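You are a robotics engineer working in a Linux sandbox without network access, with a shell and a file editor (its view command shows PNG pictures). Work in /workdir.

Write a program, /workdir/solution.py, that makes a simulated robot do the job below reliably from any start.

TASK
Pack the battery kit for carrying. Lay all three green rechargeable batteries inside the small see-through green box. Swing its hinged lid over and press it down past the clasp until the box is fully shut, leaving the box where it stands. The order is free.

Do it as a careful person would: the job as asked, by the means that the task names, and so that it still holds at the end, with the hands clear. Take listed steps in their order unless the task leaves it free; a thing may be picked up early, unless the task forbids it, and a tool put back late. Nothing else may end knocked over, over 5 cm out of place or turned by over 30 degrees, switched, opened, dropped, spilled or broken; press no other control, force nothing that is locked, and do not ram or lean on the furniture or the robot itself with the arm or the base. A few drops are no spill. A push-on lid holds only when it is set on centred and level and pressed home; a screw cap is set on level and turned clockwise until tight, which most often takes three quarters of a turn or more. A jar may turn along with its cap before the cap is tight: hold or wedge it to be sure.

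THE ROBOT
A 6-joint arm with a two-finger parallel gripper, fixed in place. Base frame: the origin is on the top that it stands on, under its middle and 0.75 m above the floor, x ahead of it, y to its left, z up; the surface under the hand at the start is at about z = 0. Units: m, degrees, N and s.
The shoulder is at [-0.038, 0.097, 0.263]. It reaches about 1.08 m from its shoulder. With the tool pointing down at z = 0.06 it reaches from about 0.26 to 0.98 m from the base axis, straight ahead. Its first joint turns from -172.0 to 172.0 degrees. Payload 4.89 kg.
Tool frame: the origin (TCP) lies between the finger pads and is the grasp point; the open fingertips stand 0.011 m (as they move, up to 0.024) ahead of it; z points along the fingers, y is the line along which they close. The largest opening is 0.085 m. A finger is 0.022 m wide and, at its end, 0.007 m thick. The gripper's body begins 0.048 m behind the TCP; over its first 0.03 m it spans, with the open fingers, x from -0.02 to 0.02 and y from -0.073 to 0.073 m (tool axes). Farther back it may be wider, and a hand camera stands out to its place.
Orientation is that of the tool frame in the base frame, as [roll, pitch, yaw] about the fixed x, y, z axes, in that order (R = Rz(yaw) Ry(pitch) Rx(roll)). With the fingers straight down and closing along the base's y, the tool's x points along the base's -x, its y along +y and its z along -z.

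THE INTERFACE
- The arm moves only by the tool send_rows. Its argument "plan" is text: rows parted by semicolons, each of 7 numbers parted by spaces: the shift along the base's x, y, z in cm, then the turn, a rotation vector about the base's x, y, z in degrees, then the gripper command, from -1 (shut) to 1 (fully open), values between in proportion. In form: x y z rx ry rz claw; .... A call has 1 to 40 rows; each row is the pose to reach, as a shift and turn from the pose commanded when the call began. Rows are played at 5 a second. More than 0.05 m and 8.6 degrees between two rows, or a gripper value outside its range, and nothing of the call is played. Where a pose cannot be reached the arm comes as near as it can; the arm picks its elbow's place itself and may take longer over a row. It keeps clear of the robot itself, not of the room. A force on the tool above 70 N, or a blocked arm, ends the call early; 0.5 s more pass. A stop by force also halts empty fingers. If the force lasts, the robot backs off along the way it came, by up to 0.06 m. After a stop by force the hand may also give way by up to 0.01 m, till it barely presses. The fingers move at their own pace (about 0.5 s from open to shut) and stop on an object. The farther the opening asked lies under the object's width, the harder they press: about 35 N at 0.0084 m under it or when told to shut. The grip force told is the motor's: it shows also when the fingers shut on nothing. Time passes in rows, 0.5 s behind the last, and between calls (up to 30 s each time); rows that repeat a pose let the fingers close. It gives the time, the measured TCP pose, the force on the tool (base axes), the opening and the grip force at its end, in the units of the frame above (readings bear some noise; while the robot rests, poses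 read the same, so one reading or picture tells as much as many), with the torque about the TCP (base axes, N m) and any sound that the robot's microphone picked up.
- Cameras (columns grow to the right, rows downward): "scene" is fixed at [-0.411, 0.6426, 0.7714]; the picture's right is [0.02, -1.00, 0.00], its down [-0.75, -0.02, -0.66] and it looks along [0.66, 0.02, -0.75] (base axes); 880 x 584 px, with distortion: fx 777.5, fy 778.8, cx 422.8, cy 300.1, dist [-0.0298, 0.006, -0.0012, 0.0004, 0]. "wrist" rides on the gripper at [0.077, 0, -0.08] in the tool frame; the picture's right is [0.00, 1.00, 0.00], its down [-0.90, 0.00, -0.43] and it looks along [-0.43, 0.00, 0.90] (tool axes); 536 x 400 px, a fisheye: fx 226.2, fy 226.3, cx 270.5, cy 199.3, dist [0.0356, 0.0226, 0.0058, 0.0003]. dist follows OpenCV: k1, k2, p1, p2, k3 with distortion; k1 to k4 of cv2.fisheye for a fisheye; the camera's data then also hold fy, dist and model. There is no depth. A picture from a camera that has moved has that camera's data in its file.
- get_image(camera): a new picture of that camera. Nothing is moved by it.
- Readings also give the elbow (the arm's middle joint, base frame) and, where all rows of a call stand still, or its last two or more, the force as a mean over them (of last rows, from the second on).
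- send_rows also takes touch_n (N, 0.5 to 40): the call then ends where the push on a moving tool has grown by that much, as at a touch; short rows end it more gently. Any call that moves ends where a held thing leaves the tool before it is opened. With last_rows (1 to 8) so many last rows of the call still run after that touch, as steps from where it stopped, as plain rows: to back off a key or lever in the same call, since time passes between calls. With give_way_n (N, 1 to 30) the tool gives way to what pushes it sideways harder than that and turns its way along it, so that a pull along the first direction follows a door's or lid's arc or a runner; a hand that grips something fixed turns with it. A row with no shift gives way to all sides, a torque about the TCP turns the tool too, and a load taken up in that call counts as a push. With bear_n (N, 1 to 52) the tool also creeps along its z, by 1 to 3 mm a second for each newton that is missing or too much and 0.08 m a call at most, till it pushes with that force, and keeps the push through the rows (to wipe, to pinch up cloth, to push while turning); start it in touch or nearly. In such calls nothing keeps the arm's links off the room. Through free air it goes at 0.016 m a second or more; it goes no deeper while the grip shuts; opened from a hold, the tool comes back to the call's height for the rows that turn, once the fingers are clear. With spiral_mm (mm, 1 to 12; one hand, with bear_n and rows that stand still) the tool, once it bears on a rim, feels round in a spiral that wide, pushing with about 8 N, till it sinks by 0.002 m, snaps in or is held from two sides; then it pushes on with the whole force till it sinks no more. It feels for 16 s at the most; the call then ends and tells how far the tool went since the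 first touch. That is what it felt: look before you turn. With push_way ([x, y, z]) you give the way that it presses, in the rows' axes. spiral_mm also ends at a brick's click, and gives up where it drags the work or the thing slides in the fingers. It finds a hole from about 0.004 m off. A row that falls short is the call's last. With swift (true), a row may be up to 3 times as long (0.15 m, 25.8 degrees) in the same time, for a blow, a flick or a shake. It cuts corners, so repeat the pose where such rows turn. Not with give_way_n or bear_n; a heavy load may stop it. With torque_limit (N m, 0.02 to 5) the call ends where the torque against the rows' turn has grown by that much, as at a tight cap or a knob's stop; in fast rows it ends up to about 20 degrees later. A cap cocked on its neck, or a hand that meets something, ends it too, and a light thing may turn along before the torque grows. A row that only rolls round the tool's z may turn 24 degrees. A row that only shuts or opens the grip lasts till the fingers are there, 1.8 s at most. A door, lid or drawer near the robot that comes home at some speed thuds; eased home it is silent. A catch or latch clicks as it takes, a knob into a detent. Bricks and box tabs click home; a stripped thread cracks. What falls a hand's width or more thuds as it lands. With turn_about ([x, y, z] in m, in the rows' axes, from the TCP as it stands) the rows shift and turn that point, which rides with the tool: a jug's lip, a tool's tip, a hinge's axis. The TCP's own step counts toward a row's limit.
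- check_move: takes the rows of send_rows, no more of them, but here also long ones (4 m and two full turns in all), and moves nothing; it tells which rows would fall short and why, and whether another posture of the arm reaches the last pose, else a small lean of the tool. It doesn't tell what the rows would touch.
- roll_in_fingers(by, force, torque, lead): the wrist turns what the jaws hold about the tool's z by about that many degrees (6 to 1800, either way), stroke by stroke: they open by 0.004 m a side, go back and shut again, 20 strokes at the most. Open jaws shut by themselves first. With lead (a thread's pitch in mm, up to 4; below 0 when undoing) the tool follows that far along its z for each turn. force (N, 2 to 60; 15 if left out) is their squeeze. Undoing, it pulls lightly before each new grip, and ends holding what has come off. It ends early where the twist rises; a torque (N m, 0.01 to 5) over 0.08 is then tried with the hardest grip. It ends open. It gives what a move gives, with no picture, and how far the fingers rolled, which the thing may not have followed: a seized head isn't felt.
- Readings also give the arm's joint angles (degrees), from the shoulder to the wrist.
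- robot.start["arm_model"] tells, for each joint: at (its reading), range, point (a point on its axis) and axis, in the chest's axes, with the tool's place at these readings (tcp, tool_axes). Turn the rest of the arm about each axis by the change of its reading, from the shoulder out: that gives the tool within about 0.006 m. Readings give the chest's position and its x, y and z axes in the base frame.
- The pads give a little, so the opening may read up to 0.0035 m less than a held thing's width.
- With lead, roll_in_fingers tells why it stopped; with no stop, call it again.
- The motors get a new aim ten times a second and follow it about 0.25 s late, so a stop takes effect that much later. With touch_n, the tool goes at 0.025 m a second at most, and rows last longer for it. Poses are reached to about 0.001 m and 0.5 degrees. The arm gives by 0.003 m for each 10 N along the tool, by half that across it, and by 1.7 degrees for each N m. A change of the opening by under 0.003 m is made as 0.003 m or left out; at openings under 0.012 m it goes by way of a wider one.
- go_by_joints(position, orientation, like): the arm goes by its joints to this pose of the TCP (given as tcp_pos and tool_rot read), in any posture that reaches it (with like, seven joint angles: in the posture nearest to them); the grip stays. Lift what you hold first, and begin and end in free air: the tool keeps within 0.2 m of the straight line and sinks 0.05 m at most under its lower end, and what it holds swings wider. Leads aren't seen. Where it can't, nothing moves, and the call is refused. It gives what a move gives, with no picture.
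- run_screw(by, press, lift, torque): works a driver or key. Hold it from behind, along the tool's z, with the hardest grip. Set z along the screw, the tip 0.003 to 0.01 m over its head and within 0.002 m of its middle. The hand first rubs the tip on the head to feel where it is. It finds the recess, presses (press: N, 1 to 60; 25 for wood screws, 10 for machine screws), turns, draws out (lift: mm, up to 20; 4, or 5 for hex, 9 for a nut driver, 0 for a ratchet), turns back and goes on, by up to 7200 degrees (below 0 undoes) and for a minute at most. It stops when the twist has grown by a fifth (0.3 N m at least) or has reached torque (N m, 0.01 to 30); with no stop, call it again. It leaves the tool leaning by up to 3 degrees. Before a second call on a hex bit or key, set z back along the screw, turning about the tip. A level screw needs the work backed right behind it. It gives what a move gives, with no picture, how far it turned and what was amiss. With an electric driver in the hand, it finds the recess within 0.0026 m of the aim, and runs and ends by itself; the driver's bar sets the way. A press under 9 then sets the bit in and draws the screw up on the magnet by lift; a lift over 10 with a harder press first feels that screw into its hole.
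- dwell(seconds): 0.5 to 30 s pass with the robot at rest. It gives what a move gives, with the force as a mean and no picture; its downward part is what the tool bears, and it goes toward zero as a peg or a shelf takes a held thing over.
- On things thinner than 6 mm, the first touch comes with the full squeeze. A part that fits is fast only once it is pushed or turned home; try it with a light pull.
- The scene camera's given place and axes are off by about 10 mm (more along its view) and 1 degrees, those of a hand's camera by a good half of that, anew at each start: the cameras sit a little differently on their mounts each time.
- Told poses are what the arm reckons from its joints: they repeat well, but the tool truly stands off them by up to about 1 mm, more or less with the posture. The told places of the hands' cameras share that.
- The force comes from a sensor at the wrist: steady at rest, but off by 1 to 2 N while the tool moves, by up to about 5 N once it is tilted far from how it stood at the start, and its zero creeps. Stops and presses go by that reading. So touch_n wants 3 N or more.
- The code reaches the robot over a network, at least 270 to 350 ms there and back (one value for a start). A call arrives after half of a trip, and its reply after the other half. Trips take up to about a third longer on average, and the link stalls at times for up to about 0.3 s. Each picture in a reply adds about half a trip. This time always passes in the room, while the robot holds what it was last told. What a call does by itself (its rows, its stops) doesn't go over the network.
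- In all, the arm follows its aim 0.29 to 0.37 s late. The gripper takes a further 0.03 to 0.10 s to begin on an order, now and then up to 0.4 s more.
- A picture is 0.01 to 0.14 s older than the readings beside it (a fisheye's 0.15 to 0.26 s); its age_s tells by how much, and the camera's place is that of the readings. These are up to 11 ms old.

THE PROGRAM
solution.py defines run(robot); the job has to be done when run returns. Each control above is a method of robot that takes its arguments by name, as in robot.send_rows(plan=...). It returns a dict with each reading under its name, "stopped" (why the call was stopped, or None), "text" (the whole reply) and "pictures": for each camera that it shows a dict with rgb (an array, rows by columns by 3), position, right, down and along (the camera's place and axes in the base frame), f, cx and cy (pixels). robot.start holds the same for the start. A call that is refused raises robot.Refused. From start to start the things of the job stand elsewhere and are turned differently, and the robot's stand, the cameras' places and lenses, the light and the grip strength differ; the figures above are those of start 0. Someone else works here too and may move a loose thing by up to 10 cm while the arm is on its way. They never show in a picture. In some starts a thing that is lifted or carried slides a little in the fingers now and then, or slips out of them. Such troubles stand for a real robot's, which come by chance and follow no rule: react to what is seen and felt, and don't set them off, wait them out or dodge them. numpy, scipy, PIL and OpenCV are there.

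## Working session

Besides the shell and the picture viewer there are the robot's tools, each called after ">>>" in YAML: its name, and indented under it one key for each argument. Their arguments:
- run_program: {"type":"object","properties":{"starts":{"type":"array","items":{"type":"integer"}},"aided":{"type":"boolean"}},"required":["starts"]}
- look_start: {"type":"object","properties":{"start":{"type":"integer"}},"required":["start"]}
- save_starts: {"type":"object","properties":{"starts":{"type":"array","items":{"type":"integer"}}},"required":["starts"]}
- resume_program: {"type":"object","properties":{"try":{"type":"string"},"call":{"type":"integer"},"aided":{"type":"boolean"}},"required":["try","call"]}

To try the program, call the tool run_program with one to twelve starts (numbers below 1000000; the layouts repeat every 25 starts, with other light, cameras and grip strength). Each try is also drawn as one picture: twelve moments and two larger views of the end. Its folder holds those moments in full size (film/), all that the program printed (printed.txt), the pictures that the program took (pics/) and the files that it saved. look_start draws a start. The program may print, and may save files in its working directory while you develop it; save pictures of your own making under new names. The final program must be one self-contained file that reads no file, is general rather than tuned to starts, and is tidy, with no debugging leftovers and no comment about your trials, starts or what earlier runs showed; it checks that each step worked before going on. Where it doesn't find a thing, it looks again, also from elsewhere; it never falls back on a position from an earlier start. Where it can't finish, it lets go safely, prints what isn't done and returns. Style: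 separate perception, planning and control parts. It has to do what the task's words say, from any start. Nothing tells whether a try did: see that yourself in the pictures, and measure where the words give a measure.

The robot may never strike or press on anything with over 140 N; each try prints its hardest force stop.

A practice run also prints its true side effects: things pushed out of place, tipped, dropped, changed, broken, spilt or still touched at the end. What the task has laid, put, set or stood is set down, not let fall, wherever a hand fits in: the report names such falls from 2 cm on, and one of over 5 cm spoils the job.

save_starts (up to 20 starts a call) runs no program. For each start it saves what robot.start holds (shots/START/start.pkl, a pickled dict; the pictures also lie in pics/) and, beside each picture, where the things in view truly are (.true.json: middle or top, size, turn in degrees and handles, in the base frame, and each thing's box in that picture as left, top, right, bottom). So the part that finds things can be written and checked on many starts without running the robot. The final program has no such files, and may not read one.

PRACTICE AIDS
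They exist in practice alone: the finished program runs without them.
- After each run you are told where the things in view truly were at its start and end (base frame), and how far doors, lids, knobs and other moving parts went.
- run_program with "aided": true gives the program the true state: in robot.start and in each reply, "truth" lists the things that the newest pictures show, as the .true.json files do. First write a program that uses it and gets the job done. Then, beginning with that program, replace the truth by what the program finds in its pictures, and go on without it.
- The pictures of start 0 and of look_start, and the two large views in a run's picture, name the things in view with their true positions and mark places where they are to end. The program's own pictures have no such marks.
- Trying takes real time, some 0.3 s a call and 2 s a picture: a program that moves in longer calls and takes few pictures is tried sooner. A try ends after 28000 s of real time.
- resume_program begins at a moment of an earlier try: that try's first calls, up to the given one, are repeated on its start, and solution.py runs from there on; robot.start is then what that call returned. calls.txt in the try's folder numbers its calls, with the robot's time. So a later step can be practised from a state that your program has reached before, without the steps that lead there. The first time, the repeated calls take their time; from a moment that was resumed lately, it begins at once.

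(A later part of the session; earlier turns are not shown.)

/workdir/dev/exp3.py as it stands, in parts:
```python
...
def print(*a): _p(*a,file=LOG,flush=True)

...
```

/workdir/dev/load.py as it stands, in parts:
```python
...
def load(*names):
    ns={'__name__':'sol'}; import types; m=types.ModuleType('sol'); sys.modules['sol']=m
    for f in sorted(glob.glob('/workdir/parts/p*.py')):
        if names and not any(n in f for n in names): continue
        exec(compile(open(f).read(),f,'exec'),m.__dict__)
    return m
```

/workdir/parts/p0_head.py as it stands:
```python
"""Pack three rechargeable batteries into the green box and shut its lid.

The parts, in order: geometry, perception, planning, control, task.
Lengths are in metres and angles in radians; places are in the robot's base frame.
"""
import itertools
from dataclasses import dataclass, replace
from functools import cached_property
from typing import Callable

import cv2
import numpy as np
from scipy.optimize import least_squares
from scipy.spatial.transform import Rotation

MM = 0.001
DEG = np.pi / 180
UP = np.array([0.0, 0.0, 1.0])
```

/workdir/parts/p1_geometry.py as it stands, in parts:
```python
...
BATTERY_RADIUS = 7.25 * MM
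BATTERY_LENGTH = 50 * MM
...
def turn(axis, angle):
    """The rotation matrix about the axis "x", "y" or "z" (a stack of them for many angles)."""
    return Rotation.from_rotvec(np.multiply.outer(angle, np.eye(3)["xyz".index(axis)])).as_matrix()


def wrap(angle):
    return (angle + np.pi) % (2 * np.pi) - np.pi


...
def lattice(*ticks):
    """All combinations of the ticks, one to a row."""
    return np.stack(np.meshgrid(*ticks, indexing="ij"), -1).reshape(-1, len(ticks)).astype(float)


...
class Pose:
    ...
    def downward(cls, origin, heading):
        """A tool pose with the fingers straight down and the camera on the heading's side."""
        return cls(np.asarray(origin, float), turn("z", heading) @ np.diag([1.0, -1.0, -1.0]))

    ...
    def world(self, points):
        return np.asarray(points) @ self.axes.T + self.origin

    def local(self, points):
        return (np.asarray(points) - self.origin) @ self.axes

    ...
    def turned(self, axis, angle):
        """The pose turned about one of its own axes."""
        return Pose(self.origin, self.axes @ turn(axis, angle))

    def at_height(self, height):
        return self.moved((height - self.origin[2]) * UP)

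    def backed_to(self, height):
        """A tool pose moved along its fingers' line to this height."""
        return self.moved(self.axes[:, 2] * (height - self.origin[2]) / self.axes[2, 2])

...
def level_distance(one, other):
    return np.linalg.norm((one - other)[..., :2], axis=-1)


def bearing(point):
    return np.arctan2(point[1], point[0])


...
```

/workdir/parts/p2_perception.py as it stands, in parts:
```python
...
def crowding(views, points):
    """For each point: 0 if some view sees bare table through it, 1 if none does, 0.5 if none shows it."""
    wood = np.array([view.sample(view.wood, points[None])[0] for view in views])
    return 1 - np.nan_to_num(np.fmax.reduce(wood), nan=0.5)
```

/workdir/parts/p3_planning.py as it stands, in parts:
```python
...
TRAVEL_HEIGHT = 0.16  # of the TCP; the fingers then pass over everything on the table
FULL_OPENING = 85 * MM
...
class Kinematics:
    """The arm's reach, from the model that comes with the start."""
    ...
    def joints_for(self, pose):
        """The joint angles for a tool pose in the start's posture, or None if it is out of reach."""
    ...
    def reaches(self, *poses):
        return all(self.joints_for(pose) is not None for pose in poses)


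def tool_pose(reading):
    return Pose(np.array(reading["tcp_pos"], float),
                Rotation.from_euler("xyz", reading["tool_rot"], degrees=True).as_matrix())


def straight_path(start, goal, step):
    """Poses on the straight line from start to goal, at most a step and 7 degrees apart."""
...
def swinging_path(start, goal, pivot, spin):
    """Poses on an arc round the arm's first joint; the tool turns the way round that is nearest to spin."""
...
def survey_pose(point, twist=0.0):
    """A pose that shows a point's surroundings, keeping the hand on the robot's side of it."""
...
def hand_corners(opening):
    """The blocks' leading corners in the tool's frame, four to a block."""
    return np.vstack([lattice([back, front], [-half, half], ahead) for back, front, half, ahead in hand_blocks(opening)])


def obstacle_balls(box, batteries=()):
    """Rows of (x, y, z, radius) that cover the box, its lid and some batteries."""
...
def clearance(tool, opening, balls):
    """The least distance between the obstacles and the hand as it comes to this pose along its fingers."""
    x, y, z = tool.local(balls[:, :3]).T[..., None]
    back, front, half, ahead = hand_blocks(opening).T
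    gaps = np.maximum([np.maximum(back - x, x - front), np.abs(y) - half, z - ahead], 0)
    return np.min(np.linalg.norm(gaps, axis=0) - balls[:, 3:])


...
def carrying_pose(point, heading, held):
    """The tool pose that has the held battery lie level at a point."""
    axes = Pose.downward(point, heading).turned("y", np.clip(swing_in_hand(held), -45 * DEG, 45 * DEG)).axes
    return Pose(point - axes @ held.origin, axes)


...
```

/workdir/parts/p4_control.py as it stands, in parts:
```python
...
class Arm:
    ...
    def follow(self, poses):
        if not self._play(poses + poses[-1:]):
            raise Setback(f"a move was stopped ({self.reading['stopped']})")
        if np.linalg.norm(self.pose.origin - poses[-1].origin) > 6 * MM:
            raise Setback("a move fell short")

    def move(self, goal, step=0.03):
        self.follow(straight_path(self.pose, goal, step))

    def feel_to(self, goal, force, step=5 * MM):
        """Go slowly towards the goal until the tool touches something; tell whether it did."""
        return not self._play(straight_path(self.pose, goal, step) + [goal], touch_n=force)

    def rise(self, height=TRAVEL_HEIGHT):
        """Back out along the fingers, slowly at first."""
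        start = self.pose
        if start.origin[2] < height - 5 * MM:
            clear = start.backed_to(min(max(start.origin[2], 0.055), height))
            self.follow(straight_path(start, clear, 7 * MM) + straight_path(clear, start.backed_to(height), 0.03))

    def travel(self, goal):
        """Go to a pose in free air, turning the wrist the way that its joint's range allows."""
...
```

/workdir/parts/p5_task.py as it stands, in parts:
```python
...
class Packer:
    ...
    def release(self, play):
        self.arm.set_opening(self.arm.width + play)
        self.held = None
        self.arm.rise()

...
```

```bash
cd /workdir && cat parts/p3_planning.py parts/p4_control.py
```

```text
# ======================================================================================
# Planning
# ======================================================================================

TRAVEL_HEIGHT = 0.16  # of the TCP; the fingers then pass over everything on the table
FULL_OPENING = 85 * MM
RELEASE_PLAY = 3.4 * MM  # how much wider than the battery the fingers open inside the box


class Kinematics:
    """The arm's reach, from the model that comes with the start."""

    def __init__(self, start):
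        model = start["arm_model"]
        chest = Pose(np.array(start["chest position"]), np.array(start["chest axes"]).T)
        real = np.linalg.norm(model["axis"], axis=1) > 0
        self.points = chest.world(model["point"])[real]
        self.axes = unit(np.array(model["axis"])[real] @ chest.axes.T)
        self.home_joints = np.radians(model["at"])[real]
        self.home = tool_pose(start)
        margins = np.array([3, 3, 15, 5, 5, 5])
        low, high = np.array(model["range"])[real].T
        self.limits = np.radians([low + margins, high - np.minimum(margins, 5)])

    def forward(self, joints):
        pose = self.home
        turns = Rotation.from_rotvec(self.axes * (joints - self.home_joints)[:, None]).as_matrix()
        for point, rotation in zip(self.points[::-1], turns[::-1]):
            pose = Pose(point - rotation @ point, rotation) @ pose
        return pose

    def joints_for(self, pose):
        """The joint angles for a tool pose in the start's posture, or None if it is out of reach."""
        def misfit(joints):
            reached = self.forward(joints)
            return np.append(reached.origin - pose.origin, 0.2 * (reached.axes - pose.axes))

        sweep = wrap(bearing(pose.origin - self.points[0]) - bearing(self.home.origin - self.points[0]))
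        seed = self.home_joints.copy()
        seed[0] += sweep
        seed[-1] += sweep - (pose.heading - self.home.heading)
        joints = least_squares(misfit, seed, method="lm", max_nfev=200).x
        joints[[0, -1]] = wrap(joints[[0, -1]])
        within = np.all((self.limits[0] < joints) & (joints < self.limits[1]))
        return joints if within and np.linalg.norm(misfit(joints)) < MM else None

    def reaches(self, *poses):
        return all(self.joints_for(pose) is not None for pose in poses)


def tool_pose(reading):
    return Pose(np.array(reading["tcp_pos"], float),
                Rotation.from_euler("xyz", reading["tool_rot"], degrees=True).as_matrix())


def straight_path(start, goal, step):
    """Poses on the straight line from start to goal, at most a step and 7 degrees apart."""
    swing = Rotation.from_matrix(goal.axes @ start.axes.T).as_rotvec()
    shift = goal.origin - start.origin
    count = int(max(np.linalg.norm(shift) / step, np.linalg.norm(swing) / (7 * DEG))) + 1
    return [Pose(start.origin + share * shift, Rotation.from_rotvec(share * swing).as_matrix() @ start.axes)
            for share in np.arange(1, count + 1) / count]


def swinging_path(start, goal, pivot, spin):
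    """Poses on an arc round the arm's first joint; the tool turns the way round that is nearest to spin."""
    spin += wrap(goal.heading - start.heading - spin)
    lean = Rotation.from_matrix(turn("z", -spin) @ goal.axes @ start.axes.T).as_rotvec()
    sweep = wrap(bearing(goal.origin - pivot) - bearing(start.origin - pivot))
    first, last = start.origin - pivot, turn("z", -sweep) @ (goal.origin - pivot)
    length = np.hypot(np.linalg.norm(last - first), sweep * max(np.hypot(*first[:2]), np.hypot(*last[:2])))
    count = int(max(length / 0.04, (abs(spin) + np.linalg.norm(lean)) / (7.5 * DEG))) + 1
    return [Pose(pivot + turn("z", share * sweep) @ (first + share * (last - first)),
                 turn("z", share * spin) @ Rotation.from_rotvec(share * lean).as_matrix() @ start.axes)
            for share in np.arange(1, count + 1) / count]


# ---- Where to look from -----------------------------------------------------------------

def calibration_poses(point):
    """Poses round a point that differ in heading and height."""
    poses = [(Pose.downward([*point[:2], height], bearing(point) + np.pi + twist * DEG), ahead)
             for twist, height, ahead in ((0, 0.25, -0.02), (70, 0.24, 0.05), (0, 0.15, -0.02), (-70, 0.18, 0.03))]
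    return [pose.moved(ahead * pose.axes[:, 0]) for pose, ahead in poses]


def survey_pose(point, twist=0.0):
    """A pose that shows a point's surroundings, keeping the hand on the robot's side of it."""
    radius = np.hypot(*point[:2])
    lean = np.interp(radius, [0.4, 0.6, 0.95, WORK_RADIUS], [0, 15, 15, 35]) * DEG
    pose = Pose.downward([*point[:2], TRAVEL_HEIGHT + 0.01], bearing(point) + np.pi + twist)
    pose = pose.turned("y", -lean) if radius > 0.4 else pose.moved(-0.02 * pose.axes[:, 0])
    return pose.moved(-0.25 * np.tan(lean) * unit(pose.axes[:, 2] * [1, 1, 0] + 1e-9))


def box_view_pose(box, heading, aside=0.0):
    """A pose with the camera over the box's middle, from where the lid shows as well."""
    pose = Pose.downward(box.pose.world([-0.01, aside, TRAVEL_HEIGHT - 0.01]), heading)
    return pose.moved(-0.077 * pose.axes[:, 0])


# ---- The room that the hand needs -------------------------------------------------------

def fingertip(opening):
    """How far the fingertips stand ahead of the TCP; they swing back as they open."""
    link = 57 * MM
    return 23.7 * MM - link + np.sqrt(link ** 2 - (opening / 2 - 7 * MM) ** 2)


def hand_blocks(opening):
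    """Rows of (least x, most x, half width in y, most z) in the tool's frame, from the pads up."""
    side, tip = opening / 2 / MM, fingertip(opening) / MM
    return MM * np.array([[-11, 11, side + 7.5, tip],
                          [-11, 11, side + 12.5, tip - 6.5],
                          [-11, 11, side + 15, tip - 14],
                          [-20, 20, side + 25, tip - 35],
                          [-15, 15, side + 34, tip - 41],
                          [-15, 15, side + 44, tip - 54],
                          [-20, 20, 73, -48],
                          [-56, 42, 45, -78],
                          [55, 102, 45, -78]])


def hand_corners(opening):
    """The blocks' leading corners in the tool's frame, four to a block."""
    return np.vstack([lattice([back, front], [-half, half], ahead) for back, front, half, ahead in hand_blocks(opening)])


def obstacle_balls(box, batteries=()):
    """Rows of (x, y, z, radius) that cover the box, its lid and some batteries."""
    def ring(half):
        spots = lattice(np.linspace(-1, 1, 15), np.linspace(-1, 1, 21))
        return spots[np.abs(spots).max(1) == 1] * half

    walls = [np.column_stack([spots, np.full(len(spots), height)])
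             for spots in (ring(BOX_HALF), ring(BOX_INNER_HALF)) for height in np.linspace(BOX_FLOOR, BOX_RIM, 4)]
    lid = lattice(*(np.linspace(-half, half, 15) for half in BOX_HALF), [BOX_RIM, BOX_RIM + LID_DEPTH])
    clasp = lattice(BOX_HALF[0] + MM, np.linspace(-20, 20, 9) * MM, BOX_RIM - 8 * MM)
    shell = box.pose.world(np.vstack(walls + [swung(np.vstack([lid, clasp]), box.lid_angle)]))
    parts = [(shell, 0.0)] + [(battery_axis(battery, 4 * MM), BATTERY_RADIUS) for battery in batteries]
    return np.vstack([np.column_stack([points, np.full(len(points), radius)]) for points, radius in parts])


def clearance(tool, opening, balls):
    """The least distance between the obstacles and the hand as it comes to this pose along its fingers."""
    x, y, z = tool.local(balls[:, :3]).T[..., None]
    back, front, half, ahead = hand_blocks(opening).T
    gaps = np.maximum([np.maximum(back - x, x - front), np.abs(y) - half, z - ahead], 0)
    return np.min(np.linalg.norm(gaps, axis=0) - balls[:, 3:])


# ---- Grasps -----------------------------------------------------------------------------

@dataclass
class Grasp:
    tool: Pose
    opening: float  # on the way in
    width: float  # of the battery between the pads
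    cost: float


def grasp_choices(battery):
    """Ways to take a battery, across its middle or by its ends, the plainest first."""
    pitches = np.array([0, -5, 5, -10, 10, -20, 20, -28, 28, -36, 36, -44, 44]) * DEG
    across = itertools.product([0, np.pi], pitches, np.array([0, -5, 5, -10, 10]) * DEG,
                               np.array([0, -4, 4, -8, 8, -13, 13]) * MM, [2 * BATTERY_RADIUS], [10 * MM, 6 * MM])
    by_ends = itertools.product([-np.pi / 2, np.pi / 2], pitches, [0], [0], [BATTERY_LENGTH], [9 * MM])
    twist, pitch, roll, offset, width, play = np.array([*across, *by_ends]).T
    costs = (0.03 * np.abs(pitch) / DEG + 1.5 * (np.abs(pitch) > 12 * DEG) + (roll / (10 * DEG)) ** 2
             + (offset / (14 * MM)) ** 2 + 0.4 * (play < 8 * MM) + 2.0 * (width == BATTERY_LENGTH)
             + 0.15 * (1 + np.cos(battery.heading + twist - bearing(battery.origin))))
    for index in np.argsort(costs, kind="stable"):
        opening = width[index] + play[index]
        axes = Pose.downward(battery.origin, battery.heading + twist[index]).turned("x", roll[index]).turned("y", pitch[index]).axes
        # The battery meets the pads near their lowest corner, which stays just clear of the ground.
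        contact = np.array([np.clip(pitch[index] * 15 * MM, -7 * MM, 7 * MM) * -1, 0, fingertip(width[index])])
        tips = hand_corners(opening)[:4] * [1, 1, 0] + [0, 0, contact[2]]
        dip = -np.min((tips - contact) @ axes[2])
        contact[2] -= (BATTERY_RADIUS - 1.8 * MM - dip) / -axes[2, 2]
        tool = Pose(battery.world([offset[index], 0, 0]) - axes @ contact, axes)
        if fingertip(width[index]) - contact[2] > 1.5 * MM:
            yield Grasp(tool, opening, width[index], costs[index])


def plan_grasp(battery, balls, views, kinematics, blocked=()):
    """The best grasp that is in reach, clear of the obstacles and unlike the blocked ones; or None."""
    best = None
    for grasp in grasp_choices(battery):
        if best and grasp.cost >= best.cost:
            break
        room = clearance(grasp.tool, grasp.opening, balls)
        corners = grasp.tool.world(hand_corners(grasp.opening))
        if room < 1.5 * MM or corners[12:, 2].min() < 20 * MM:
            continue
        if any(np.linalg.norm(corners - other.world(hand_corners(grasp.opening)), axis=1).mean() < 12 * MM
               for other in blocked):
            continue
        cost = grasp.cost + 0.5 * max(6 - room / MM, 0) + 3 * crowding(views, corners[4:]).mean()
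        if (not best or cost < best.cost) and kinematics.reaches(grasp.tool, grasp.tool.backed_to(TRAVEL_HEIGHT)):
            best = replace(grasp, cost=cost)
    return best


def swing_in_hand(held):
    """The angle by which a held battery is tipped between the pads."""
    return np.arcsin(held.axes[2, 0] * np.sign(held.axes[0, 0]))


def carrying_pose(point, heading, held):
    """The tool pose that has the held battery lie level at a point."""
    axes = Pose.downward(point, heading).turned("y", np.clip(swing_in_hand(held), -45 * DEG, 45 * DEG)).axes
    return Pose(point - axes @ held.origin, axes)


def plan_resting_place(near, box, others, views):
    """A patch of bare table to lay a battery on, away from the box and the other batteries."""
    ticks = np.arange(-0.3, 0.31, 0.03)
    spots = near * [1, 1, 0] + lattice(ticks, ticks, 0)
    radii = np.hypot(spots[:, 0], spots[:, 1])
    spots = spots[(radii > 0.42) & (radii < 0.85) & (level_distance(spots, box.pose.origin) > 0.16)]
    patch = lattice(*[np.linspace(-0.06, 0.06, 7)] * 2, 0.015)
    costs = [10 * crowding(views, spot + patch).mean() + level_distance(spot, near)
             + sum(level_distance(spot, other) < 0.09 for other in others) for spot in spots]
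    return spots[np.argmin(costs)] + BATTERY_RADIUS * UP


# ---- Work in the box --------------------------------------------------------------------
# The batteries lie side by side across the box; places are given along the hinge (its y).

def spacings(box, inside, places):
    """How far each place lies from the nearest battery, and how many lie on either side of it."""
    spans = np.array([box.pose.local(battery_axis(battery, BATTERY_RADIUS))[:, 1] for battery in inside])
    above = np.sum(spans.mean(1) > places[:, None], axis=1)
    return np.abs(spans.ravel() - places[:, None]).min(1), len(inside) - above, above


def lies_across(box, battery):
    return abs(np.sin(battery.heading - box.pose.heading)) < np.sin(40 * DEG)


def farthest_push(count, reach):
    """How far something that reaches so far aside can push a row of batteries towards a wall."""
    return BOX_INNER_HALF[1] - 2 * BATTERY_RADIUS * count - reach


def plan_berth(box, inside):
    """Where the next battery goes in and where it is then laid; None if there is no room.

    The fingers need room on both sides, so the second battery pushes the first to the wall
    and leaves the other half of the box to the third.
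    """
    if not inside:
        return 18 * MM, 18 * MM
    reach = 22 * MM  # from a held battery's axis to the outside of a finger
    places = np.arange(-19.5, 19.6, 0.5) * MM
    spacing, below, above = spacings(box, inside, places)
    fits = (places <= farthest_push(above, reach)) & (-places <= farthest_push(below, reach))
    merit = np.where(fits, np.minimum(spacing, 33 * MM) - 0.1 * np.abs(places), 0)
    best = np.argmax(merit)
    if merit[best] < 19 * MM:
        return None
    if len(inside) + 1 == BATTERY_COUNT:
        return places[best], places[best]
    if not lies_across(box, inside[0]):
        return None
    return places[best], farthest_push(1, reach) * (1 if above[best] else -1)


def plan_sweep(box, inside):
    """Places for the shut fingers that push the batteries to the end walls, the way in first."""
    reach = 15 * MM
    places = np.arange(-28, 29) * MM
    spacing, below, above = spacings(box, inside, places)
    best = np.argmax(np.minimum(spacing, 22 * MM) - 0.05 * np.abs(places))
    stops = [side * farthest_push(count, reach) for side, count in ((1, above[best]), (-1, below[best])) if count]
    return [places[best]] + stops


def lid_path(box, heading):
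    """Tool poses that bring the shut fingers behind the lid and swing it down to just above the clasp."""
    angles = np.arange(min(95 * DEG, box.lid_angle + 20 * DEG), 14 * DEG, -2.5 * DEG)
    contact = HINGE + [66 * MM, 0, 6.5 * MM]
    arc = [swung(contact, angle) + [-11 * MM, 0, 23.5 * MM] for angle in angles]
    behind = [[x, 0, 0.1] for x in np.arange(-0.097, -0.064, 0.004)] if box.lid_angle > 75 * DEG else []
    return [Pose.downward(box.pose.world(point), heading) for point in behind + arc]


# ======================================================================================
# Control
# ======================================================================================

class Setback(Exception):
    """A step did not work; the job can go on from a fresh look."""


class Arm:
    """Moves of the tool and the fingers, each checked against the readings."""

    ROWS_PER_CALL = 20  # keeps a call's turn under half a circle

    def __init__(self, robot):
        self.robot = robot
        self.reading = robot.start
        self.kinematics = Kinematics(robot.start)
        self.opening = FULL_OPENING
        self.holding = False

    @property
    def pose(self):
        return tool_pose(self.reading)

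    @property
    def width(self):
        return self.reading["gripper_width"]

    def _play(self, poses, **guards):
        """Play the poses as rows; tell whether they ran to their end."""
        claw = 2 * self.opening / FULL_OPENING - 1
        for first in range(0, len(poses), self.ROWS_PER_CALL):
            start = self.pose
            rows = [[*(pose.origin - start.origin) * 100,
                     *Rotation.from_matrix(pose.axes @ start.axes.T).as_rotvec(degrees=True), claw]
                    for pose in poses[first:first + self.ROWS_PER_CALL]]
            plan = "; ".join(" ".join(f"{number:.3f}" for number in row) for row in rows)
            self.reading = self.robot.send_rows(plan=plan, **guards)
            if self.holding and self.width < BATTERY_RADIUS:
                self.holding = False
                raise Setback("the battery slipped out of the fingers")
            if self.reading["stopped"]:
                return False
        return True

    def follow(self, poses):
        if not self._play(poses + poses[-1:]):
            raise Setback(f"a move was stopped ({self.reading['stopped']})")
        if np.linalg.norm(self.pose.origin - poses[-1].origin) > 6 * MM:
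            raise Setback("a move fell short")

    def move(self, goal, step=0.03):
        self.follow(straight_path(self.pose, goal, step))

    def feel_to(self, goal, force, step=5 * MM):
        """Go slowly towards the goal until the tool touches something; tell whether it did."""
        return not self._play(straight_path(self.pose, goal, step) + [goal], touch_n=force)

    def rise(self, height=TRAVEL_HEIGHT):
        """Back out along the fingers, slowly at first."""
        start = self.pose
        if start.origin[2] < height - 5 * MM:
            clear = start.backed_to(min(max(start.origin[2], 0.055), height))
            self.follow(straight_path(start, clear, 7 * MM) + straight_path(clear, start.backed_to(height), 0.03))

    def travel(self, goal):
        """Go to a pose in free air, turning the wrist the way that its joint's range allows."""
        self.rise(min(goal.origin[2], TRAVEL_HEIGHT - 0.01))
        joints = self.kinematics.joints_for(goal)
        if joints is None:
            raise Setback("a pose is out of reach")
        now = np.radians(self.reading["joint angles"])
        spin = (joints[0] - now[0]) - (joints[-1] - now[-1])
        self.follow(swinging_path(self.pose, goal, self.kinematics.points[0], spin))

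    def set_opening(self, opening):
        self.holding = False
        if opening != self.opening:
            self.opening = opening
            self._play([self.pose] * 2)

    def grip(self, width):
        """Shut the fingers; tell whether they hold something of this width."""
        self.set_opening(0)
        self.holding = abs(self.width - width) < 4 * MM
        return self.holding

    def settle(self):
        """Let the fingers and anything that fell come to rest."""
        self.reading = self.robot.dwell(seconds=1.5)
        self.holding = self.holding and self.width > BATTERY_RADIUS


class Cameras:
    """Pictures as views, with the hand camera's mount corrected."""

    def __init__(self, robot):
        self.robot = robot
        self.mount = np.zeros(6)
        self.recent = []

    def scene(self):
        return View(self.robot.get_image(camera="scene")["pictures"]["scene"])

    def wrist(self):
        view = View(self.robot.get_image(camera="wrist")["pictures"]["wrist"], self.mount)
        self.recent = self.recent[-5:] + [view]
        return view

    def calibrate(self, views, middle):
        """Find the mount from views of the table round a point; tell whether that worked."""
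        mount = calibrate_mount(views, middle)
        if mount is not None:
            self.mount = mount
        for view in views:
            view.remount(self.mount)
        return mount is not None
```

```bash
cd /workdir && cat parts/p5_task.py; cat dev/trace.py; cat build.sh; cat dev/load.py
```

```text
# ======================================================================================
# Task
# ======================================================================================

class CannotFinish(Exception):
    """Nothing is left to try."""


class Packer:
    """Looks into the box, takes the step that is due, and looks again until the box is packed."""

    MOST_STEPS = 40

    def __init__(self, robot):
        self.robot = robot
        self.arm = Arm(robot)
        self.cameras = Cameras(robot)
        self.box = None
        self.box_heading = None  # of the tool while it works at the box
        self.inside = []  # the batteries in the box
        self.leads = []  # places where a loose battery may lie
        self.blocked = []  # tool poses that met something on the way in
        self.held = None  # the battery in the fingers, in the tool's frame
        self.lid_shut = False

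    def pack(self):
        self.begin()
        for _ in range(self.MOST_STEPS):
            try:
                if self.step():
                    return
            except (Setback, self.robot.Refused) as setback:
                print(f"Trying again: {setback}.")
                self.recover()
        raise CannotFinish("too many steps failed")

    def step(self):
        """Take the next step; tell whether the job is done."""
        self.inspect_box()
        if self.held:
            self.lay_in_box()
        elif self.lid_shut:
            return True
        elif len(self.inside) >= BATTERY_COUNT:
            self.shut_lid()
        elif plan_berth(self.box, self.inside) is None:
            self.make_room()
        else:
            self.fetch_battery()
        return False

    def recover(self):
        self.arm.settle()
        if self.held and not self.arm.holding:
            self.held = None
            self.leads.insert(0, self.arm.pose.origin * [1, 1, 0])
        try:
            self.arm.rise()
        except Setback as setback:
            print(f"Backing out: {setback}.")

    # ---- Finding things ----

    def table_tour(self):
        """Points whose surveys cover the table in reach, nearest to the start first."""
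        home = self.arm.kinematics.home.origin
        middle = self.box.pose.origin if self.box else home
        points = [radius * turn("z", bearing(middle) + angle)[:, 0]
                  for radius in (0.42, 0.66, 0.9) for angle in np.arange(-2, 3) * 0.22 / radius]
        return sorted(points, key=lambda point: level_distance(point, middle))

    def box_sightings(self):
        """Views that may show the box, from ever more places."""
        if self.box:
            self.arm.travel(calibration_poses(self.box.pose.origin)[0])
            yield self.cameras.wrist()
        yield self.cameras.scene()
        self.arm.travel(self.arm.kinematics.home)
        yield self.cameras.scene()
        for point in self.table_tour():
            self.arm.travel(survey_pose(point))
            yield self.cameras.wrist()

    def locate_box(self, first_views=()):
        lid_angle = self.box.lid_angle if self.box else LID_OPEN
        for view in itertools.chain(first_views, self.box_sightings()):
            box = find_box([view], lid_angle)
            if box:
                self.box = box
                return
        raise CannotFinish("the green box was not found")

    def begin(self):
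        """Find the box and the batteries roughly, and calibrate the hand camera over the box."""
        scene = View(self.robot.start["pictures"]["scene"])
        self.locate_box([scene])
        self.leads = [battery.origin for battery in find_batteries(scene)]
        views = []
        for shift in (0.0, 0.06):
            middle = self.box.pose.origin - shift * unit(self.box.pose.origin)
            for pose in calibration_poses(middle):
                self.arm.travel(pose)
                views.append(self.cameras.wrist())
            if self.cameras.calibrate(views, middle):
                break
        else:
            print("The hand camera could not be calibrated; going on with its given place.")
        self.box = find_box(views) or self.box

    def look_into_box(self, aside=0.0):
        """Look at the box from above, following it if it has been moved; give the view."""
        for _ in range(4):
            headings = (self.box.pose.heading, self.box.pose.heading + np.pi)
            self.box_heading = next((heading for heading in headings if self.arm.kinematics.reaches(
                box_view_pose(self.box, heading), Pose.downward(self.box.pose.origin, heading))), None)
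            if self.box_heading is None:
                raise CannotFinish("the box is out of reach")
            self.arm.travel(box_view_pose(self.box, self.box_heading, aside))
            view = self.cameras.wrist()
            box = track_box(view, self.box)
            if box:
                self.box_heading += box.pose.heading - self.box.pose.heading
                self.box = box
                return view
            self.locate_box([view])
        raise Setback("the box could not be made out from above")

    def inspect_box(self):
        """Update the box and what lies in and around it; look from the sides if a battery seems missing."""
        expected, seen = len(self.inside), []
        for aside in (0.0, 0.045, -0.045):
            view = self.look_into_box(aside)
            if self.lid_shut:
                self.lid_shut = self.box.lid_angle < 20 * DEG
                return
            seen = distinct(seen + find_batteries(view, self.box))
            self.inside = [battery for battery in seen if self.box.holds(battery)]
            if len(self.inside) >= expected:
                break
        self.note_leads(battery.origin for battery in seen if not self.box.holds(battery))

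    def note_leads(self, points):
        for point in points:
            if not self.box.covers(point) and all(level_distance(point, lead) > 0.045 for lead in self.leads):
                self.leads.append(point)

    def battery_searches(self):
        """Lists of new leads, from ever more places."""
        yield [battery.origin for battery in find_batteries(self.cameras.scene())]
        self.arm.travel(self.arm.kinematics.home)
        yield [battery.origin for battery in find_batteries(self.cameras.scene())]
        for point in self.table_tour():
            yield [point]

    def loose_in_view(self):
        """The batteries outside the box in a new picture."""
        view = self.cameras.wrist()
        return [battery for battery in find_batteries(view, self.box) if not self.box.holds(battery)]

    def survey(self, lead):
        """The loose batteries around a lead, the nearest first."""
        for twist in (0.0, 50 * DEG):
            if self.arm.kinematics.reaches(survey_pose(lead, twist)):
                self.arm.travel(survey_pose(lead, twist))
                loose = sorted(self.loose_in_view(), key=lambda battery: level_distance(battery.origin, lead))
                if loose:
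                    return loose
        return []

    # ---- Handling batteries ----

    def fetch_battery(self):
        searches = self.battery_searches()
        while True:
            while not self.leads:
                points = next(searches, None)
                if points is None:
                    raise CannotFinish("a battery was not found")
                self.note_leads(points)
            loose = self.survey(self.leads.pop(0))
            if loose:
                break
        self.leads = [lead for lead in self.leads if all(level_distance(lead, other.origin) > 0.045 for other in loose)]
        near = [battery for battery in loose if level_distance(battery.origin, loose[0].origin) < 0.1]
        plans = [self.grasp_for(battery, loose) for battery in near]
        easiest = near[np.argmin([plan.cost if plan else np.inf for plan in plans])]
        self.leads += [battery.origin for battery in loose if battery is not easiest]
        self.pick_up(easiest, loose)

    def grasp_for(self, battery, batteries):
        balls = obstacle_balls(self.box, [other for other in batteries if other is not battery])
        return plan_grasp(battery, balls, self.cameras.recent, self.arm.kinematics, self.blocked)

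    def pick_up(self, battery, batteries):
        """Hover over a battery until a new picture confirms the plan, then take it."""
        try:
            for attempt in range(4):
                grasp = self.grasp_for(battery, batteries)
                if grasp is None:
                    raise Setback("a battery offers no way to take it")
                hover = grasp.tool.backed_to(TRAVEL_HEIGHT)
                if attempt and level_distance(hover.origin, self.arm.pose.origin) < 0.03:
                    return self.take(battery, grasp)
                self.arm.travel(hover)
                seen = find_batteries(self.cameras.wrist(), self.box)
                seen.sort(key=lambda other: level_distance(other.origin, battery.origin))
                if not seen or level_distance(seen[0].origin, battery.origin) > 0.02:
                    raise Setback("a battery is no longer where it lay")
                battery, batteries = seen[0], distinct(seen + [other for other in batteries if other is not battery])
            raise Setback("a battery would not lie still")
        except Setback:
            if not self.held:
                self.leads.append(battery.origin)
            raise

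    def take(self, battery, grasp):
        self.arm.set_opening(grasp.opening)
        self.arm.travel(grasp.tool.backed_to(TRAVEL_HEIGHT))
        self.arm.move(grasp.tool.backed_to(0.09))
        if self.arm.feel_to(grasp.tool, 6) and np.linalg.norm(self.arm.pose.origin - grasp.tool.origin) > 2.5 * MM:
            self.blocked.append(grasp.tool)
            raise Setback("the hand met something on its way to a battery")
        if not self.arm.grip(grasp.width):
            self.arm.set_opening(max(grasp.opening, self.arm.width + 6 * MM))
            raise Setback("the fingers did not close on the battery")
        self.held = self.arm.pose.relative(battery)
        self.inside = [other for other in self.inside if level_distance(other.origin, battery.origin) > BATTERY_RADIUS]
        self.arm.rise()
        if grasp.width == BATTERY_LENGTH or abs(swing_in_hand(self.held)) > 12 * DEG:
            self.set_aside()

    def set_down(self, pose, play):
        """Lower the held battery until it touches, at about this pose, and let it go."""
        touched = self.arm.feel_to(pose.moved(-5 * MM * UP), 3.5, 3 * MM)
        if not touched or self.arm.pose.origin[2] > pose.origin[2] + 4.5 * MM:
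            raise Setback("the battery did not come down where it should")
        self.release(play)

    def release(self, play):
        self.arm.set_opening(self.arm.width + play)
        self.held = None
        self.arm.rise()

    def set_aside(self):
        """Lay the held battery on bare table, to take it afresh."""
        self.arm.rise()
        here = self.arm.pose
        spot = plan_resting_place(here.origin, self.box, self.leads, self.cameras.recent)
        poses = [carrying_pose(spot, heading, self.held) for heading in (here.heading, bearing(spot) + np.pi)]
        pose = next((pose for pose in poses if self.arm.kinematics.reaches(pose, pose.at_height(TRAVEL_HEIGHT))), poses[-1])
        self.arm.travel(pose.at_height(TRAVEL_HEIGHT))
        self.arm.move(pose.moved(0.04 * UP))
        self.arm.feel_to(pose.moved(-6 * MM * UP), 4, 3 * MM)
        self.leads.insert(0, spot)
        self.release(6 * MM)

    def lay_in_box(self):
        berth = plan_berth(self.box, self.inside)
        for view_is_near in (False, True):
            held = battery_in_hand(self.cameras.recent[-1], self.arm.pose, self.held)
            if berth is None or held is None:
                return self.set_aside()
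            entry, rest = (carrying_pose(self.box.pose.world([0, place, BOX_FLOOR + BATTERY_RADIUS]),
                                         self.box_heading, held) for place in berth)
            room = clearance(entry, 2 * BATTERY_RADIUS + RELEASE_PLAY, obstacle_balls(self.box))
            if abs(swing_in_hand(held)) > 16 * DEG or room < 2 * MM:
                self.held = held
                return self.set_aside()
            if not view_is_near:
                self.arm.move(entry.backed_to(TRAVEL_HEIGHT - 0.01))
                self.arm.move(entry.backed_to(0.065))
                self.check_box_in_place(self.cameras.wrist())
        self.arm.move(entry.backed_to(0.06))
        if self.arm.feel_to(entry.moved(3 * MM * UP), 5) and self.arm.pose.origin[2] > entry.origin[2] + 6 * MM:
            raise Setback("the battery met something on its way into the box")
        if berth[0] != berth[1]:
            self.arm.move(rest.moved(2 * MM * UP), 2 * MM)
        self.set_down(rest, RELEASE_PLAY)
        self.inside.append(Pose.level(self.box.pose.world([0, berth[1], 0]), self.box.pose.heading))

    def check_box_in_place(self, view):
        fit = box_shape(self.box.lid_angle).refine([view], self.box.pose, 3 * MM)
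        if fit.quality < 0.4 or np.any(np.abs(self.box.pose.local(fit.pose.origin)[:2]) > [7 * MM, 4.5 * MM]):
            raise Setback("the box has been moved")

    def make_room(self):
        """Take out a battery that lies askew, or else push the batteries to the end walls."""
        for battery in self.inside:
            if not lies_across(self.box, battery) and self.grasp_for(battery, self.inside):
                return self.pick_up(battery, self.inside)
        height = BOX_FLOOR + fingertip(0) + 3 * MM
        way_in, *stops = (Pose.downward(self.box.pose.world([0, place, height]), self.box_heading)
                          for place in plan_sweep(self.box, self.inside))
        self.arm.set_opening(0)
        self.arm.move(way_in.at_height(self.arm.pose.origin[2]))
        self.arm.move(way_in.at_height(0.06))
        if self.arm.feel_to(way_in, 5) and self.arm.pose.origin[2] > height + 4 * MM:
            raise Setback("the fingers found no gap between the batteries")
        for stop in stops:
            self.arm.move(stop, 2 * MM)
        self.arm.rise()

    # ---- The lid ----

    def shut_lid(self):
        path = lid_path(self.box, self.box_heading)
        self.arm.set_opening(0)
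        self.arm.move(path[0].at_height(self.arm.pose.origin[2]))
        self.arm.move(path[0], 0.015)
        self.arm.follow(path)
        shut = path[-1].at_height(BOX_RIM + LID_DEPTH + fingertip(0))
        self.box = replace(self.box, lid_angle=0.0)
        for force in (15, 25):
            touched = self.arm.feel_to(shut.moved(-0.01 * UP), force, 2 * MM)
            self.lid_shut = touched and abs(self.arm.pose.origin[2] - shut.origin[2]) < 2.2 * MM
            self.arm.move(path[-1], 5 * MM)
            if self.lid_shut:
                return
        raise Setback("the lid did not go all the way down")

    # ---- Stopping short ----

    def stop_safely(self):
        """Lay down what is held and take the hand clear."""
        try:
            if self.held and self.arm.holding:
                self.set_aside()
            self.arm.rise()
        except (Setback, self.robot.Refused) as setback:
            print(f"The hand could not be taken clear: {setback}.")


def run(robot):
    packer = Packer(robot)
    try:
        packer.pack()
    except (CannotFinish, Setback, robot.Refused) as reason:
        packer.stop_safely()
        print(f"Not done: {reason}. {len(packer.inside)} of {BATTERY_COUNT} batteries lie in the box, "
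              f"and its lid is {'shut' if packer.lid_shut else 'not shut'}.")
    else:
        print("Done: the three batteries lie in the box, and its lid is shut.")


# ---------------- dev only ----------------
import pickle as _pk, time as _time
_LOG = open("log.txt", "w")
def _log(*a): print(*a, file=_LOG, flush=True)
def _f(x):
    if isinstance(x, Pose): return f"P({x.origin[0]*1e3:.1f},{x.origin[1]*1e3:.1f},{x.origin[2]*1e3:.1f} h{np.degrees(x.heading):.0f} t{np.degrees(np.arccos(min(1,abs(x.axes[2,2])))):.0f})"
    if isinstance(x, Box): return f"Box({_f(x.pose)} lid{np.degrees(x.lid_angle):.0f})"
    if isinstance(x, Grasp): return f"Grasp({_f(x.tool)} o{x.opening*1e3:.0f} c{x.cost:.2f})"
    if isinstance(x, (list, tuple)): return "[" + " ".join(map(_f, x)) + "]"
    if isinstance(x, (float, np.ndarray)): return str(np.round(np.multiply(x, 1e3), 1))
    return str(x)
def _wrapf(name):
    fn = globals()[name]
    def w(*a, **k):
        t = _time.process_time(); r = fn(*a, **k); _log(f"   {name} -> {_f(r)} ({_time.process_time()-t:.1f}s)"); return r
    globals()[name] = w
for _n in "find_box track_box find_batteries battery_in_hand plan_grasp plan_berth plan_sweep plan_resting_place calibrate_mount".split(): _wrapf(_n)
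def _wrapm(name):
    fn = getattr(Packer, name)
    def w(self, *a, **k):
        _log(f"{name} t={self.arm.reading['t']}" + (" inside " + _f([self.box.pose.relative(b) for b in self.inside]) if name in ("lay_in_box", "shut_lid", "fetch_battery", "make_room") else ""))
        try: return fn(self, *a, **k)
        except Setback as e: _log(f"!! {name}: {e}"); raise
    setattr(Packer, name, w)
for _n in "inspect_box fetch_battery pick_up take set_aside lay_in_box make_room shut_lid recover survey".split(): _wrapm(_n)
class _Tap:
    def __init__(s, robot): s.r = robot; s.start = robot.start; s.Refused = robot.Refused; s.n = 0; s.calls = 0; s.last = robot.start
    def send_rows(s, **k):
        r = s.last = s.r.send_rows(**k); s.calls += 1
        extra = [l for l in r["text"].splitlines() if l.startswith(("heard", "out of"))]
        if r["stopped"] or extra or "touch_n" in k: _log(f"      #{s.calls} rows t={r['t']} {_f(tool_pose(r))} F{r['contact_force']} w{r['gripper_width']} {(r['stopped'] or '')[:110]} {extra}")
        return r
    def dwell(s, **k): s.calls += 1; s.last = s.r.dwell(**k); return s.last
    def get_image(s, **k):
        r = s.r.get_image(**k); s.calls += 1
        _pk.dump(dict(r, last={a: b for a, b in s.last.items() if a not in ("pictures", "truth")}), open(f"{s.n:02d}_{k['camera']}.pkl", "wb"))
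        _log(f"   #{s.calls} pic {s.n} {k['camera']} {_f(tool_pose(s.last))} w{s.last['gripper_width']}"); s.n += 1
        return r
_run = run
def run(robot): _run(_Tap(robot))
#!/bin/bash
# usage: build.sh [dev files...]
cd /workdir; cat parts/p*.py "$@" > solution.py; python -c "import ast;ast.parse(open('solution.py').read())"; wc -l solution.py
import pickle,glob,json,numpy as np,sys,time
def load(*names):
    ns={'__name__':'sol'}; import types; m=types.ModuleType('sol'); sys.modules['sol']=m
    for f in sorted(glob.glob('/workdir/parts/p*.py')):
        if names and not any(n in f for n in names): continue
        exec(compile(open(f).read(),f,'exec'),m.__dict__)
    return m
```

```bash
cd /workdir && python - <<'E'
import pickle,numpy as np,json,glob
s=pickle.load(open('shots/0/start.pkl','rb'))
np.set_printoptions(precision=3,suppress=True)
m=s['arm_model']
for k in m: print(k, np.array(m[k]).tolist() if k!='note' else m[k])
E
cat dev/t_plan.py; ls shots/0 shots/0/pics
```

```text
at [45.52, -4.01, 0.0, 117.3, 113.22, 89.97, 45.5]
range [[-170.0, 170.0], [-95.0, 112.0], [0.0, 0.0], [2.0, 164.0], [-66.0, 273.0], [-170.0, 170.0], [-175.0, 175.0]]
point [[0.06, 0.0, 0.0], [-0.0385, 0.0967, 0.0], [-0.0385, 0.0967, 0.0], [0.0342, -0.0163, 0.424], [0.2864, 0.2406, 0.269], [0.1958, 0.3296, 0.269], [0.2657, 0.4009, 0.1689]]
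axis [[0.0, 0.0, 1.0], [-0.7135, 0.7006, 0.0], [0.0, 0.0, 0.0], [-0.7135, 0.7006, 0.0], [0.7135, -0.7006, 0.0], [-0.7006, -0.7135, 0.0013], [-0.0013, -0.0005, -1.0]]
slides [False, False, False, False, False, False, False]
tcp [0.2656, 0.4008, 0.0268]
tool_axes [[-1.0, -0.0004, 0.0013], [-0.0004, 1.0, -0.0005], [-0.0013, -0.0005, -1.0]]
from load import *
S=load(); np.set_printoptions(precision=3,suppress=True)
for s in range(25):
    st=pickle.load(open(f'shots/{s}/start.pkl','rb')); T=json.load(open(f'shots/{s}/pics/000_scene.true.json'))['things']
    K=S.Kinematics(st); tb=[t for t in T if t['name']=='green box' and 'top' in t][0]
    box=S.Box(S.Pose.level([*tb['top'][:2],0],np.radians(tb['yaw']-90)))
    B=[S.Pose.level([*t['centre'][:2],0.00725],np.radians(t['yaw'])) for t in T if t['name']=='rechargeable battery']
    v=S.View(st['pictures']['scene']); t=time.time()
    line=f"{s:2d} cal{int(K.reaches(*S.calibration_poses(box.pose.origin)))} view{int(K.reaches(S.box_view_pose(box,box.pose.heading)))}"
    for b in B:
        g=S.plan_grasp(b,S.obstacle_balls(box,[o for o in B if o is not b]),[v],K)
        line+=f" | sv{int(K.reaches(S.survey_pose(b.origin)))}{int(K.reaches(S.survey_pose(b.origin,.87)))} "
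        if g is None: line+='NONE'; continue
        h=g.tool.relative(b)
        line+=f"c{g.cost:.1f} o{g.opening*1e3:.0f} sw{np.degrees(S.swing_in_hand(h)):.0f} t{np.degrees(np.arccos(min(1,-g.tool.axes[2,2]))):.0f} x{h.origin[0]*1e3:.0f} z{h.origin[2]*1e3:.0f}"
    print(line,f'{time.time()-t:.1f}s',flush=True)
shots/0:
pics
start.pkl

shots/0/pics:
000_scene.json
000_scene.png
000_scene.true.json
000_wrist.json
000_wrist.png
000_wrist.true.json
```

```bash
cd /workdir && python - <<'E'
import re
def sub(f,a,b):
    s=open(f).read(); assert s.count(a)==1,(f,a,s.count(a)); open(f,'w').write(s.replace(a,b))
def between(f,a,b,new):
    s=open(f).read(); i=s.index(a); j=s.index(b,i); open(f,'w').write(s[:i]+new+s[j:])
P3='parts/p3_planning.py'; P4='parts/p4_control.py'; P5='parts/p5_task.py'
sub(P3,"""        self.home = tool_pose(start)
""","""        self.home = tool_pose(start)
        self.wrist = self.home.local(self.points[-2]) * [0, 0, 1]  # in the tool's frame
""")
between(P3,"def swinging_path","# ---- Where to look from",'''def swinging_path(start, goal, spin, kinematics):
    """Poses that swing the wrist round the first joint; the tool turns the way that is nearest to spin."""
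    pivot, wrist = kinematics.points[0], kinematics.wrist
    first, last = start.world(wrist) - pivot, goal.world(wrist) - pivot
    sweep = wrap(bearing(last) - bearing(first))
    stretch = turn("z", -sweep) @ last - first
    spin += wrap(goal.heading - start.heading - spin)
    lean = Rotation.from_matrix(turn("z", -spin) @ goal.axes @ start.axes.T).as_rotvec()

    def pose_at(share):
        axes = turn("z", share * spin) @ Rotation.from_rotvec(share * lean).as_matrix() @ start.axes
        return Pose(pivot + turn("z", share * sweep) @ (first + share * stretch) - axes @ wrist, axes)

    track = [pose_at(share).origin for share in np.linspace(0, 1, 11)]
    length = 10 * np.linalg.norm(np.diff(track, axis=0), axis=1).max()
    count = int(max(length / 0.04, (abs(spin) + np.linalg.norm(lean)) / (7.5 * DEG))) + 1
    return [pose_at(share) for share in np.arange(1, count + 1) / count]


def rising_path(start, height, kinematics):
    """Poses that back out along the fingers, slowly at first; straight up where the reach is short."""
    clear = start.backed_to(np.clip(0.055, start.origin[2], height))
    top = start.backed_to(height)
    if not kinematics.reaches(top):
        top = clear.at_height(height)
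    return straight_path(start, clear, 7 * MM) + straight_path(clear, top, 0.03)


''')
between(P3,"def plan_resting_place","# ---- Work in the box",'''def plan_resting_pose(tool, held, box, taken, views, kinematics):
    """A tool pose that lays the held battery on bare table, away from the box and the taken places."""
    ticks = np.arange(-0.3, 0.31, 0.03)
    spots = tool.origin * [1, 1, 0] + lattice(ticks, ticks, BATTERY_RADIUS)
    radii = np.hypot(spots[:, 0], spots[:, 1])
    spots = spots[(radii > 0.42) & (radii < 0.85) & (level_distance(spots, box.pose.origin) > 0.16)]
    patch = lattice(*[np.linspace(-0.06, 0.06, 7)] * 2, 8 * MM)
    costs = np.array([10 * crowding(views, spot + patch).mean() + level_distance(spot, tool.origin)
                      + sum(level_distance(spot, place) < 0.09 for place in taken) for spot in spots])
    balls, choices = obstacle_balls(box), []
    for index, twist in itertools.product(np.argsort(costs)[:30], np.array([0, 60, -60, 120, -120, 180]) * DEG):
        pose = carrying_pose(spots[index], tool.heading + twist, held)
        crowded = crowding(views, pose.world(hand_corners(BATTERY_LENGTH))).mean()
        choices.append((costs[index] + 3 * crowded + 0.05 * abs(twist), pose))
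    for _, pose in sorted(choices, key=lambda choice: choice[0]):
        if clearance(pose, FULL_OPENING, balls) > 0.01 and kinematics.reaches(pose, pose.backed_to(TRAVEL_HEIGHT)):
            return pose
    return carrying_pose(tool.origin * [1, 1, 0] + BATTERY_RADIUS * UP, tool.heading, held)


''')
between(P4,"    def rise(self","    def travel",'''    def rise(self, height=TRAVEL_HEIGHT):
        if self.pose.origin[2] < height - 5 * MM:
            self.follow(rising_path(self.pose, height, self.kinematics))

''')
sub(P4,"swinging_path(self.pose, goal, self.kinematics.points[0], spin)","swinging_path(self.pose, goal, spin, self.kinematics)")
between(P5,"        here = self.arm.pose\n        spot","    def lay_in_box",'''        pose = plan_resting_pose(self.arm.pose, self.held, self.box, self.leads, self.cameras.recent,
                                 self.arm.kinematics)
        self.arm.travel(pose.backed_to(TRAVEL_HEIGHT))
        self.arm.move(pose.backed_to(0.07))
        self.arm.feel_to(pose.backed_to(pose.origin[2] - 6 * MM), 4, 3 * MM)
        self.leads.insert(0, pose.world(self.held.origin))
        self.release(6 * MM)

''')
sub('dev/trace.py',"plan_resting_place","plan_resting_pose")
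E
./build.sh dev/trace.py
```

```text
1368 solution.py
```

```bash
cd /workdir && cat > dev/t_travel.py <<'E'
from load import *
import copy
S=load(); rng=np.random.default_rng(0)
st=pickle.load(open('shots/0/start.pkl','rb')); K=S.Kinematics(st); K0=copy.copy(K)
m=st['arm_model']; real=np.linalg.norm(m['axis'],axis=1)>0; K0.limits=np.radians(np.array(m['range'])[real].T)
def rnd(b):
    while True:
        r=rng.uniform(.3,1.0); a=b+rng.uniform(-.7,.7); p=np.array([r*np.cos(a),r*np.sin(a),0.025]); k=rng.integers(3)
        if k==0: P=S.survey_pose(p,rng.choice([0,.87]))
        elif k==1: P=S.Pose.downward(p,rng.uniform(-3.14,3.14)).backed_to(.16)
        else: P=S.Pose.downward(p,rng.uniform(-3.14,3.14)).turned('y',rng.uniform(-.77,.77)).backed_to(.16)
        if K.reaches(P): return k,P
bad=0;mx=0;ma=0;zmin=1
for i in range(300):
    b=rng.uniform(-1.3,1.3); (ka,A),(kb,B)=rnd(b),rnd(b); ja,jb=K.joints_for(A),K.joints_for(B)
    path=S.swinging_path(A,B,(jb[0]-ja[0])-(jb[-1]-ja[-1]),K); full=[A]+path
    assert np.linalg.norm(path[-1].origin-B.origin)<1e-6 and np.abs(path[-1].axes-B.axes).max()<1e-6
    mx=max(mx,max(np.linalg.norm(a.origin-c.origin) for a,c in zip(full,path)))
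    ma=max(ma,max(S.Rotation.from_matrix(a.axes.T@c.axes).magnitude() for a,c in zip(full,path)))
    zmin=min(zmin,min(p.origin[2] for p in path))
    J=[K0.joints_for(p) for p in path]
    if any(j is None for j in J):
        bad+=1; print(ka,kb,np.degrees(ja).round(),np.degrees(jb).round(),''.join('x' if j is None else '.' for j in J))
print(bad,mx,np.degrees(ma),zmin)
E
python dev/t_travel.py
```

```text
0 0.04148441633211202 7.497927524917284 0.10325377528258456
```

```bash
cd /workdir && cat > dev/ed.py <<'E'
P0,P1,P2,P3,P4,P5=['/workdir/parts/'+n for n in 'p0_head.py p1_geometry.py p2_perception.py p3_planning.py p4_control.py p5_task.py'.split()]
def sub(f,a,b):
    s=open(f).read(); assert s.count(a)==1,(f,a,s.count(a)); open(f,'w').write(s.replace(a,b))
def between(f,a,b,new):
    s=open(f).read(); assert s.count(a)==1,(f,a,s.count(a)); i=s.index(a); j=s.index(b,i); open(f,'w').write(s[:i]+new+s[j:])
E
cd dev && python - <<'E'
from ed import *
sub(P3,"""        return Pose(pivot + turn("z", share * sweep) @ (first + share * stretch) - axes @ wrist, axes)
""","""        pose = Pose(pivot + turn("z", share * sweep) @ (first + share * stretch) - axes @ wrist, axes)
        return pose.at_height((1 - share) * start.origin[2] + share * goal.origin[2])
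""")
E
cd .. && python dev/t_travel.py && ./build.sh dev/trace.py
```

```text
0 0.041248465586765905 7.497927524917284 0.15999999999999998
1369 solution.py
```

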